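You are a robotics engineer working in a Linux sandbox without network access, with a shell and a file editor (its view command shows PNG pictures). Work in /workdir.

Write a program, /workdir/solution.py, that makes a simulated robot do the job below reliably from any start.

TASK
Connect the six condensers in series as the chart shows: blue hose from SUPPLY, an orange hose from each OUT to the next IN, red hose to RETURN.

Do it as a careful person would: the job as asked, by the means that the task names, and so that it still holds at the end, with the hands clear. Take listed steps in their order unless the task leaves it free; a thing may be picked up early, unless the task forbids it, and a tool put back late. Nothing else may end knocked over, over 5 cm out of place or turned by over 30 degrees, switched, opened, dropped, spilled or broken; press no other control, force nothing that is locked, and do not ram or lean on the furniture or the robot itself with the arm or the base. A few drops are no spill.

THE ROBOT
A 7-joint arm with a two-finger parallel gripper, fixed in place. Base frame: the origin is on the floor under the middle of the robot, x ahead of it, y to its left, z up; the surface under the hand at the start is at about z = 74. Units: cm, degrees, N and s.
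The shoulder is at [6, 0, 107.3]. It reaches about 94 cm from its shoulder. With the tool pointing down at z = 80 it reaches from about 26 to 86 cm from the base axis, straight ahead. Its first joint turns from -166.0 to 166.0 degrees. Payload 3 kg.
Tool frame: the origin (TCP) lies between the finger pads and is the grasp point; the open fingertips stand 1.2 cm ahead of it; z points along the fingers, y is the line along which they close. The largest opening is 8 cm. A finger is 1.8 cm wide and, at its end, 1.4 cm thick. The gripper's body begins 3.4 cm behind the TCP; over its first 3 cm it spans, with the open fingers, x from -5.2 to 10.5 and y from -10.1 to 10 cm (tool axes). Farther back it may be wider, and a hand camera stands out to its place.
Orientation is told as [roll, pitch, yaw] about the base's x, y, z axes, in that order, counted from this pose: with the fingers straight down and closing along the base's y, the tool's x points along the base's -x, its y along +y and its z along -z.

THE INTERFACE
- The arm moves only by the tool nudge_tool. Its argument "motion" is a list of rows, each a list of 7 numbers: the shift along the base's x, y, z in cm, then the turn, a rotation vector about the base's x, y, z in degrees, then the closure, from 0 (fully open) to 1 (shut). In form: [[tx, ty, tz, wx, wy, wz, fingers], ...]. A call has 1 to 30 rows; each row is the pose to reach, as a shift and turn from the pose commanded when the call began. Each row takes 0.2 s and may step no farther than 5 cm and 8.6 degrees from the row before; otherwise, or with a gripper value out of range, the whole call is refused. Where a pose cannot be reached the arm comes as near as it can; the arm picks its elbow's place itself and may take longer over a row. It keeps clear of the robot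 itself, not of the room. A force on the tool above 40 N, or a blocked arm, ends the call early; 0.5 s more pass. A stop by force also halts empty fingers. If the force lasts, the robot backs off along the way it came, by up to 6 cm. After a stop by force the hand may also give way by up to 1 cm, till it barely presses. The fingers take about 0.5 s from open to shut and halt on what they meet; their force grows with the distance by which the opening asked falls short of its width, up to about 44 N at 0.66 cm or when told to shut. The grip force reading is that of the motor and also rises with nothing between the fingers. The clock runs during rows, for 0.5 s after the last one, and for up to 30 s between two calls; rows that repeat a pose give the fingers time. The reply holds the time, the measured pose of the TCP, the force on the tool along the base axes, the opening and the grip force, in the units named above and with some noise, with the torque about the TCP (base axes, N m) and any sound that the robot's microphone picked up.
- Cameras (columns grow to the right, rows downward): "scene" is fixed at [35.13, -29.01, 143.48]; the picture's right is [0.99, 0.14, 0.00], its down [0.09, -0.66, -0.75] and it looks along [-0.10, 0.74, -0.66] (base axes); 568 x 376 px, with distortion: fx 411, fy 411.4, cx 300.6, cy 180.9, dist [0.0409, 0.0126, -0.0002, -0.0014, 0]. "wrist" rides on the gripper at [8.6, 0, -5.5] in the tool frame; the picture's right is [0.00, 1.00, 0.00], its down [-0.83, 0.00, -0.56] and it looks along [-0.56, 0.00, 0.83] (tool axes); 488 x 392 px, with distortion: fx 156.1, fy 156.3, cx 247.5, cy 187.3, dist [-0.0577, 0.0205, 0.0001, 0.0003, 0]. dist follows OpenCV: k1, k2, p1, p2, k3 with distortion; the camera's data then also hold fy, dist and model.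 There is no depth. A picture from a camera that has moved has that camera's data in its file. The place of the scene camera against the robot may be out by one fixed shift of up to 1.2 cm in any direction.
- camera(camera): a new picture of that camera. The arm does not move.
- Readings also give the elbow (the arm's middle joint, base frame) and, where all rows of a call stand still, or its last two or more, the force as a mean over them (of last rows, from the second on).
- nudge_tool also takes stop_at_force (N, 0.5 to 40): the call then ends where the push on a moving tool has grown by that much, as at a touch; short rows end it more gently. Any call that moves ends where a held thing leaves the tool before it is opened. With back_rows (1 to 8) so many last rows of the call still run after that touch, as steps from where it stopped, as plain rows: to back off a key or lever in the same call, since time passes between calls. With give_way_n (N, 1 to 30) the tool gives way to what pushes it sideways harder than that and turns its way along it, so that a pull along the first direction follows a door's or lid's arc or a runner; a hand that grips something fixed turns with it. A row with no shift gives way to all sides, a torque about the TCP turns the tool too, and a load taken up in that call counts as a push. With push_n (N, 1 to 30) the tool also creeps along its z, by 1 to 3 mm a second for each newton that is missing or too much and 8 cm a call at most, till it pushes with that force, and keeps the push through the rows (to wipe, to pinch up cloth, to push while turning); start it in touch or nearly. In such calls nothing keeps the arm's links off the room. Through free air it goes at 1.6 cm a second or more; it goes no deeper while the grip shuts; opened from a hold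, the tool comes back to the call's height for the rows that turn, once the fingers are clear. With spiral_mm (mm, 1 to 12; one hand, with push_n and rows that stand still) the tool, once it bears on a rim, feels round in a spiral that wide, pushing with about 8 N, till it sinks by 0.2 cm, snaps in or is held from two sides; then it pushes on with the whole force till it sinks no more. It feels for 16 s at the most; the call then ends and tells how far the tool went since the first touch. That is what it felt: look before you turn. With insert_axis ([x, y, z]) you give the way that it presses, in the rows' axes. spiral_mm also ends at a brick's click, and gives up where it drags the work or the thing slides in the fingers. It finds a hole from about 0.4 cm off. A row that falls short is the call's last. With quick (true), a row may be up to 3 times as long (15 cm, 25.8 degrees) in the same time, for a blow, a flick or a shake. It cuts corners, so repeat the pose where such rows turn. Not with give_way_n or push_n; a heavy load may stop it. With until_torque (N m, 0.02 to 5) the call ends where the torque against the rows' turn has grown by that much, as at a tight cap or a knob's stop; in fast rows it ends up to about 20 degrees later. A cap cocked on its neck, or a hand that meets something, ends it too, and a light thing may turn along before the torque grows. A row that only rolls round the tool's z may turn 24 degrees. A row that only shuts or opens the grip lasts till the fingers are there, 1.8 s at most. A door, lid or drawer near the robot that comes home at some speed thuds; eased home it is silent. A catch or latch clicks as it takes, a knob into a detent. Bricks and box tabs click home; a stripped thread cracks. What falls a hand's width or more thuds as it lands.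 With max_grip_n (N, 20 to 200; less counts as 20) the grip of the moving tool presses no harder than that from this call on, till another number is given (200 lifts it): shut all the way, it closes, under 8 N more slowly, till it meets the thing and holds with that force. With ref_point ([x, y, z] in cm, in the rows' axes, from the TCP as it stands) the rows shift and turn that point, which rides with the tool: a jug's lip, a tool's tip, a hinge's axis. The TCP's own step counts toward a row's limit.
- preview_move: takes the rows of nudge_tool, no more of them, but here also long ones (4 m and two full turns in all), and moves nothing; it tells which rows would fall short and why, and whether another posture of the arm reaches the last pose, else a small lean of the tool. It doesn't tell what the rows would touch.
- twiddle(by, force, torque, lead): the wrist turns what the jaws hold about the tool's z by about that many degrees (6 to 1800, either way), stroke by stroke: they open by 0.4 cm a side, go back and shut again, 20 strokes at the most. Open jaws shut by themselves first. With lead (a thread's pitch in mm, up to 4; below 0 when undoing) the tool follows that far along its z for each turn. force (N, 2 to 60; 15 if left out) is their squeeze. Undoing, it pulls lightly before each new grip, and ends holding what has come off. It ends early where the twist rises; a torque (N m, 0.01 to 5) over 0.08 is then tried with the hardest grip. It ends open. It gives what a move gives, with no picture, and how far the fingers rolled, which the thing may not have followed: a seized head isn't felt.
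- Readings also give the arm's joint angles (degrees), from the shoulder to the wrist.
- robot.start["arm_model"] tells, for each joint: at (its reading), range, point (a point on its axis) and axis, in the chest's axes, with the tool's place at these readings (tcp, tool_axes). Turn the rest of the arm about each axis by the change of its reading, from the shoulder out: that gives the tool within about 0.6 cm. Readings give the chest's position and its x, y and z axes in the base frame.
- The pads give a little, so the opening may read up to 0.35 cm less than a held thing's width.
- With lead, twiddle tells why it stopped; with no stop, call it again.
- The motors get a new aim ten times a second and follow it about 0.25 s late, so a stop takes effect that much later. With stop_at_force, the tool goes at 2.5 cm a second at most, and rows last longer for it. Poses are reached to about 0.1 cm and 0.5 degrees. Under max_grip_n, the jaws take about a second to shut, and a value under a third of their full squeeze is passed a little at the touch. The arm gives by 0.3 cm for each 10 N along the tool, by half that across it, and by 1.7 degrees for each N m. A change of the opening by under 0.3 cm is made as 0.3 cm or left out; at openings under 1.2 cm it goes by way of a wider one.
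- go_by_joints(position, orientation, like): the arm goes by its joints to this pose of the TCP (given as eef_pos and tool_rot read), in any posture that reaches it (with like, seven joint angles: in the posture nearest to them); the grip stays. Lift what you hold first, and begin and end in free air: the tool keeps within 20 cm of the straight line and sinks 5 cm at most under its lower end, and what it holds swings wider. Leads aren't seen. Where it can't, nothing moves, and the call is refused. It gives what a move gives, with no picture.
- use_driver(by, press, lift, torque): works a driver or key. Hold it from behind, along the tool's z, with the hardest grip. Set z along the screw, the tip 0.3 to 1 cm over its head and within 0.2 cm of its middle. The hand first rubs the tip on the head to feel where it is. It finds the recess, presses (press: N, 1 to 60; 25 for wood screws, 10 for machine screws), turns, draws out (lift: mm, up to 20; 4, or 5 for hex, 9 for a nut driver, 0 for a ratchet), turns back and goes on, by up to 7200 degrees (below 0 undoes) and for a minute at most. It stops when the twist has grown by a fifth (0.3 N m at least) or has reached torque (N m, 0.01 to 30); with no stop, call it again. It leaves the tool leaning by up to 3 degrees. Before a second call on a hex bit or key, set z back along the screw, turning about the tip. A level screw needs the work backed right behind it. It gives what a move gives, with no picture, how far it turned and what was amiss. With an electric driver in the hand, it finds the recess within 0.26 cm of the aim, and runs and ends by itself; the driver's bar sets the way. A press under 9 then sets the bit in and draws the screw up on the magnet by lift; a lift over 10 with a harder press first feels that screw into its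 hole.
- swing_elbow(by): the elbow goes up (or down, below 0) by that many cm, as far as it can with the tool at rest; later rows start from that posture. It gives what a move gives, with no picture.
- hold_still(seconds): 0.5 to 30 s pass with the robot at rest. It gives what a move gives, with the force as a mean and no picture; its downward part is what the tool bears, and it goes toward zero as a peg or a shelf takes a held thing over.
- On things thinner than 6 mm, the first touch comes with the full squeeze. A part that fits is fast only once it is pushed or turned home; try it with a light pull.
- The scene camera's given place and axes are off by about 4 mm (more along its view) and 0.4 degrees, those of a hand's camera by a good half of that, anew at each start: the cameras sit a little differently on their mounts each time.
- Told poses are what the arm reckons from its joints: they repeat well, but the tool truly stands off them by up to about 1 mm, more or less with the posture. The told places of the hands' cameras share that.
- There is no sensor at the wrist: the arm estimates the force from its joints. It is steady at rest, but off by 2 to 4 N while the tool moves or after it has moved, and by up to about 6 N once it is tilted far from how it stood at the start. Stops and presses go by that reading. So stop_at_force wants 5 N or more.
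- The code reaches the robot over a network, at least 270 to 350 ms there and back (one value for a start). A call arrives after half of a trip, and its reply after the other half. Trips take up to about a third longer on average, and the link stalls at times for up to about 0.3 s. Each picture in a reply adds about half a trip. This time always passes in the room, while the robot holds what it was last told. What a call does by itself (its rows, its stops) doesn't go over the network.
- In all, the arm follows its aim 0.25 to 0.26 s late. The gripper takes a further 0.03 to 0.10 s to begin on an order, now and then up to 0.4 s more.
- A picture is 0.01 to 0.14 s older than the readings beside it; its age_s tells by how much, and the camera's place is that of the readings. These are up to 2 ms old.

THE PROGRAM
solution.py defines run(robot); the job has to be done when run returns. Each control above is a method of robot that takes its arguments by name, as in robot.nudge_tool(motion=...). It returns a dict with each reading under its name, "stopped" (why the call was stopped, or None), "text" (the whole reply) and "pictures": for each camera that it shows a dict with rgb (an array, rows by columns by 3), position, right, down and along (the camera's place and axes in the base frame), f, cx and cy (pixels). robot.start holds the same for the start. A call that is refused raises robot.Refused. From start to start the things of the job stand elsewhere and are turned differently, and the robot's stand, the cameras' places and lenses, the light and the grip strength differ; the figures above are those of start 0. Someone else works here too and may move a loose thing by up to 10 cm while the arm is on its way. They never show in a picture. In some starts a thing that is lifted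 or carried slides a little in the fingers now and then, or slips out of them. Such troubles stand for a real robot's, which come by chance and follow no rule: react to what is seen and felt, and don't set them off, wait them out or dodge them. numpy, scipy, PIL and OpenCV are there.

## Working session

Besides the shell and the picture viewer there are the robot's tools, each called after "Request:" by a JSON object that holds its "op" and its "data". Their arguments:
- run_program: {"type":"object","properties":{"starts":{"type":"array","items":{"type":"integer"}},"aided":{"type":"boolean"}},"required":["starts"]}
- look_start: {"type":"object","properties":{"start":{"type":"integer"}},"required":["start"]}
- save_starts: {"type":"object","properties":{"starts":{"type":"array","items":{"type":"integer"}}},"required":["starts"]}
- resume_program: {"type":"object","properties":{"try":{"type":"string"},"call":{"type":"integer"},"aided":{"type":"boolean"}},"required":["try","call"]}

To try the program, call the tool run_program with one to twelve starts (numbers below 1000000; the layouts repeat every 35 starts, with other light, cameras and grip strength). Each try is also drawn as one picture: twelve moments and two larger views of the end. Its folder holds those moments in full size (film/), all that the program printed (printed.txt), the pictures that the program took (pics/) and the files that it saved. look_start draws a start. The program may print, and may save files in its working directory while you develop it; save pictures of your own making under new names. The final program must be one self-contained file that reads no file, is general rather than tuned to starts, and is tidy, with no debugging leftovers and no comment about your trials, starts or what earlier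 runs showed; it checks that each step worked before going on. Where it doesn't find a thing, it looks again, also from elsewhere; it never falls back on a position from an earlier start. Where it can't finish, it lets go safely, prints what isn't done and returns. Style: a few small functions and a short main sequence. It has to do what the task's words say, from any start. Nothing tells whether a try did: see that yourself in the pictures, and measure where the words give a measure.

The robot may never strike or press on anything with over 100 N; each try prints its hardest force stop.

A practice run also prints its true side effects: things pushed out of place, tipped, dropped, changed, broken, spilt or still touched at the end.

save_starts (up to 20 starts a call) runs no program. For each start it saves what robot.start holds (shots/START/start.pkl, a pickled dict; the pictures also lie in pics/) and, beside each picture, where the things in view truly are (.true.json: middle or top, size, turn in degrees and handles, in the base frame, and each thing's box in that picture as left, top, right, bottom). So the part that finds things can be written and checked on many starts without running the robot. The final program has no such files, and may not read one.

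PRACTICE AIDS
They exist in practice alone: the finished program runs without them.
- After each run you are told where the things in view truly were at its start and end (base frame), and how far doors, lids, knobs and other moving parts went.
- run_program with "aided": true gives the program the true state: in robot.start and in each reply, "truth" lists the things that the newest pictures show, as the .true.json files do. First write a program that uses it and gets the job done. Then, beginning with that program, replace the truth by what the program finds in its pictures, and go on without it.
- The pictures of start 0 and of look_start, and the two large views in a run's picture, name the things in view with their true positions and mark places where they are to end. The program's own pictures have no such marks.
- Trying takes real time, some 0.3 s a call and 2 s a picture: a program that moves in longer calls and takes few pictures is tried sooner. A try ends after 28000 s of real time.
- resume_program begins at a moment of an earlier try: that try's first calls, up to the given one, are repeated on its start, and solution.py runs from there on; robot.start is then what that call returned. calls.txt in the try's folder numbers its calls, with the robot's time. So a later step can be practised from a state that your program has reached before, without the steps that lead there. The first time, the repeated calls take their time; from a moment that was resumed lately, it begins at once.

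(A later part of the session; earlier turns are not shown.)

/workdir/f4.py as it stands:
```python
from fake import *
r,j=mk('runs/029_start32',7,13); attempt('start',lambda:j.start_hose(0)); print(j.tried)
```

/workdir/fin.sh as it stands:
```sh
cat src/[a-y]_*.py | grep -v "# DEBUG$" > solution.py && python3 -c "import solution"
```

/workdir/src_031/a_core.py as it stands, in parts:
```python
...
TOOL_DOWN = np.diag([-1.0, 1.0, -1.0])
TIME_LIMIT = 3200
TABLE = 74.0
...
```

```bash
cd /workdir && sed -i 's/^TIME_LIMIT = 3200$/TIME_LIMIT = 9000/' src/a_core.py && sh fin.sh && python3 lint.py; diff solution_031.py solution.py; grep -nE "open\(|pickle|imwrite|truth|DEBUG|np\.load|np\.save" solution.py; timeout 120 python3 f4.py | tail -5; cmp <(cat src/[a-y]_*.py | grep -v "# DEBUG$") solution.py && echo same
```

```text
unused top ['run']
stored attrs unused set()
1423 lines; longest 152
19c19
< TIME_LIMIT = 3200
---
> TIME_LIMIT = 9000
# free place [4.31, 0.43, 15.98, 0.34, 0.0]
# drag 0.12 [20.02, -22.34, -4.25] 0.84 [36.0, -22.0, -3.65] 2.6
-> None
24 s
[array([ 20.02324703, -22.33890752,  -4.25132014])]
same
```

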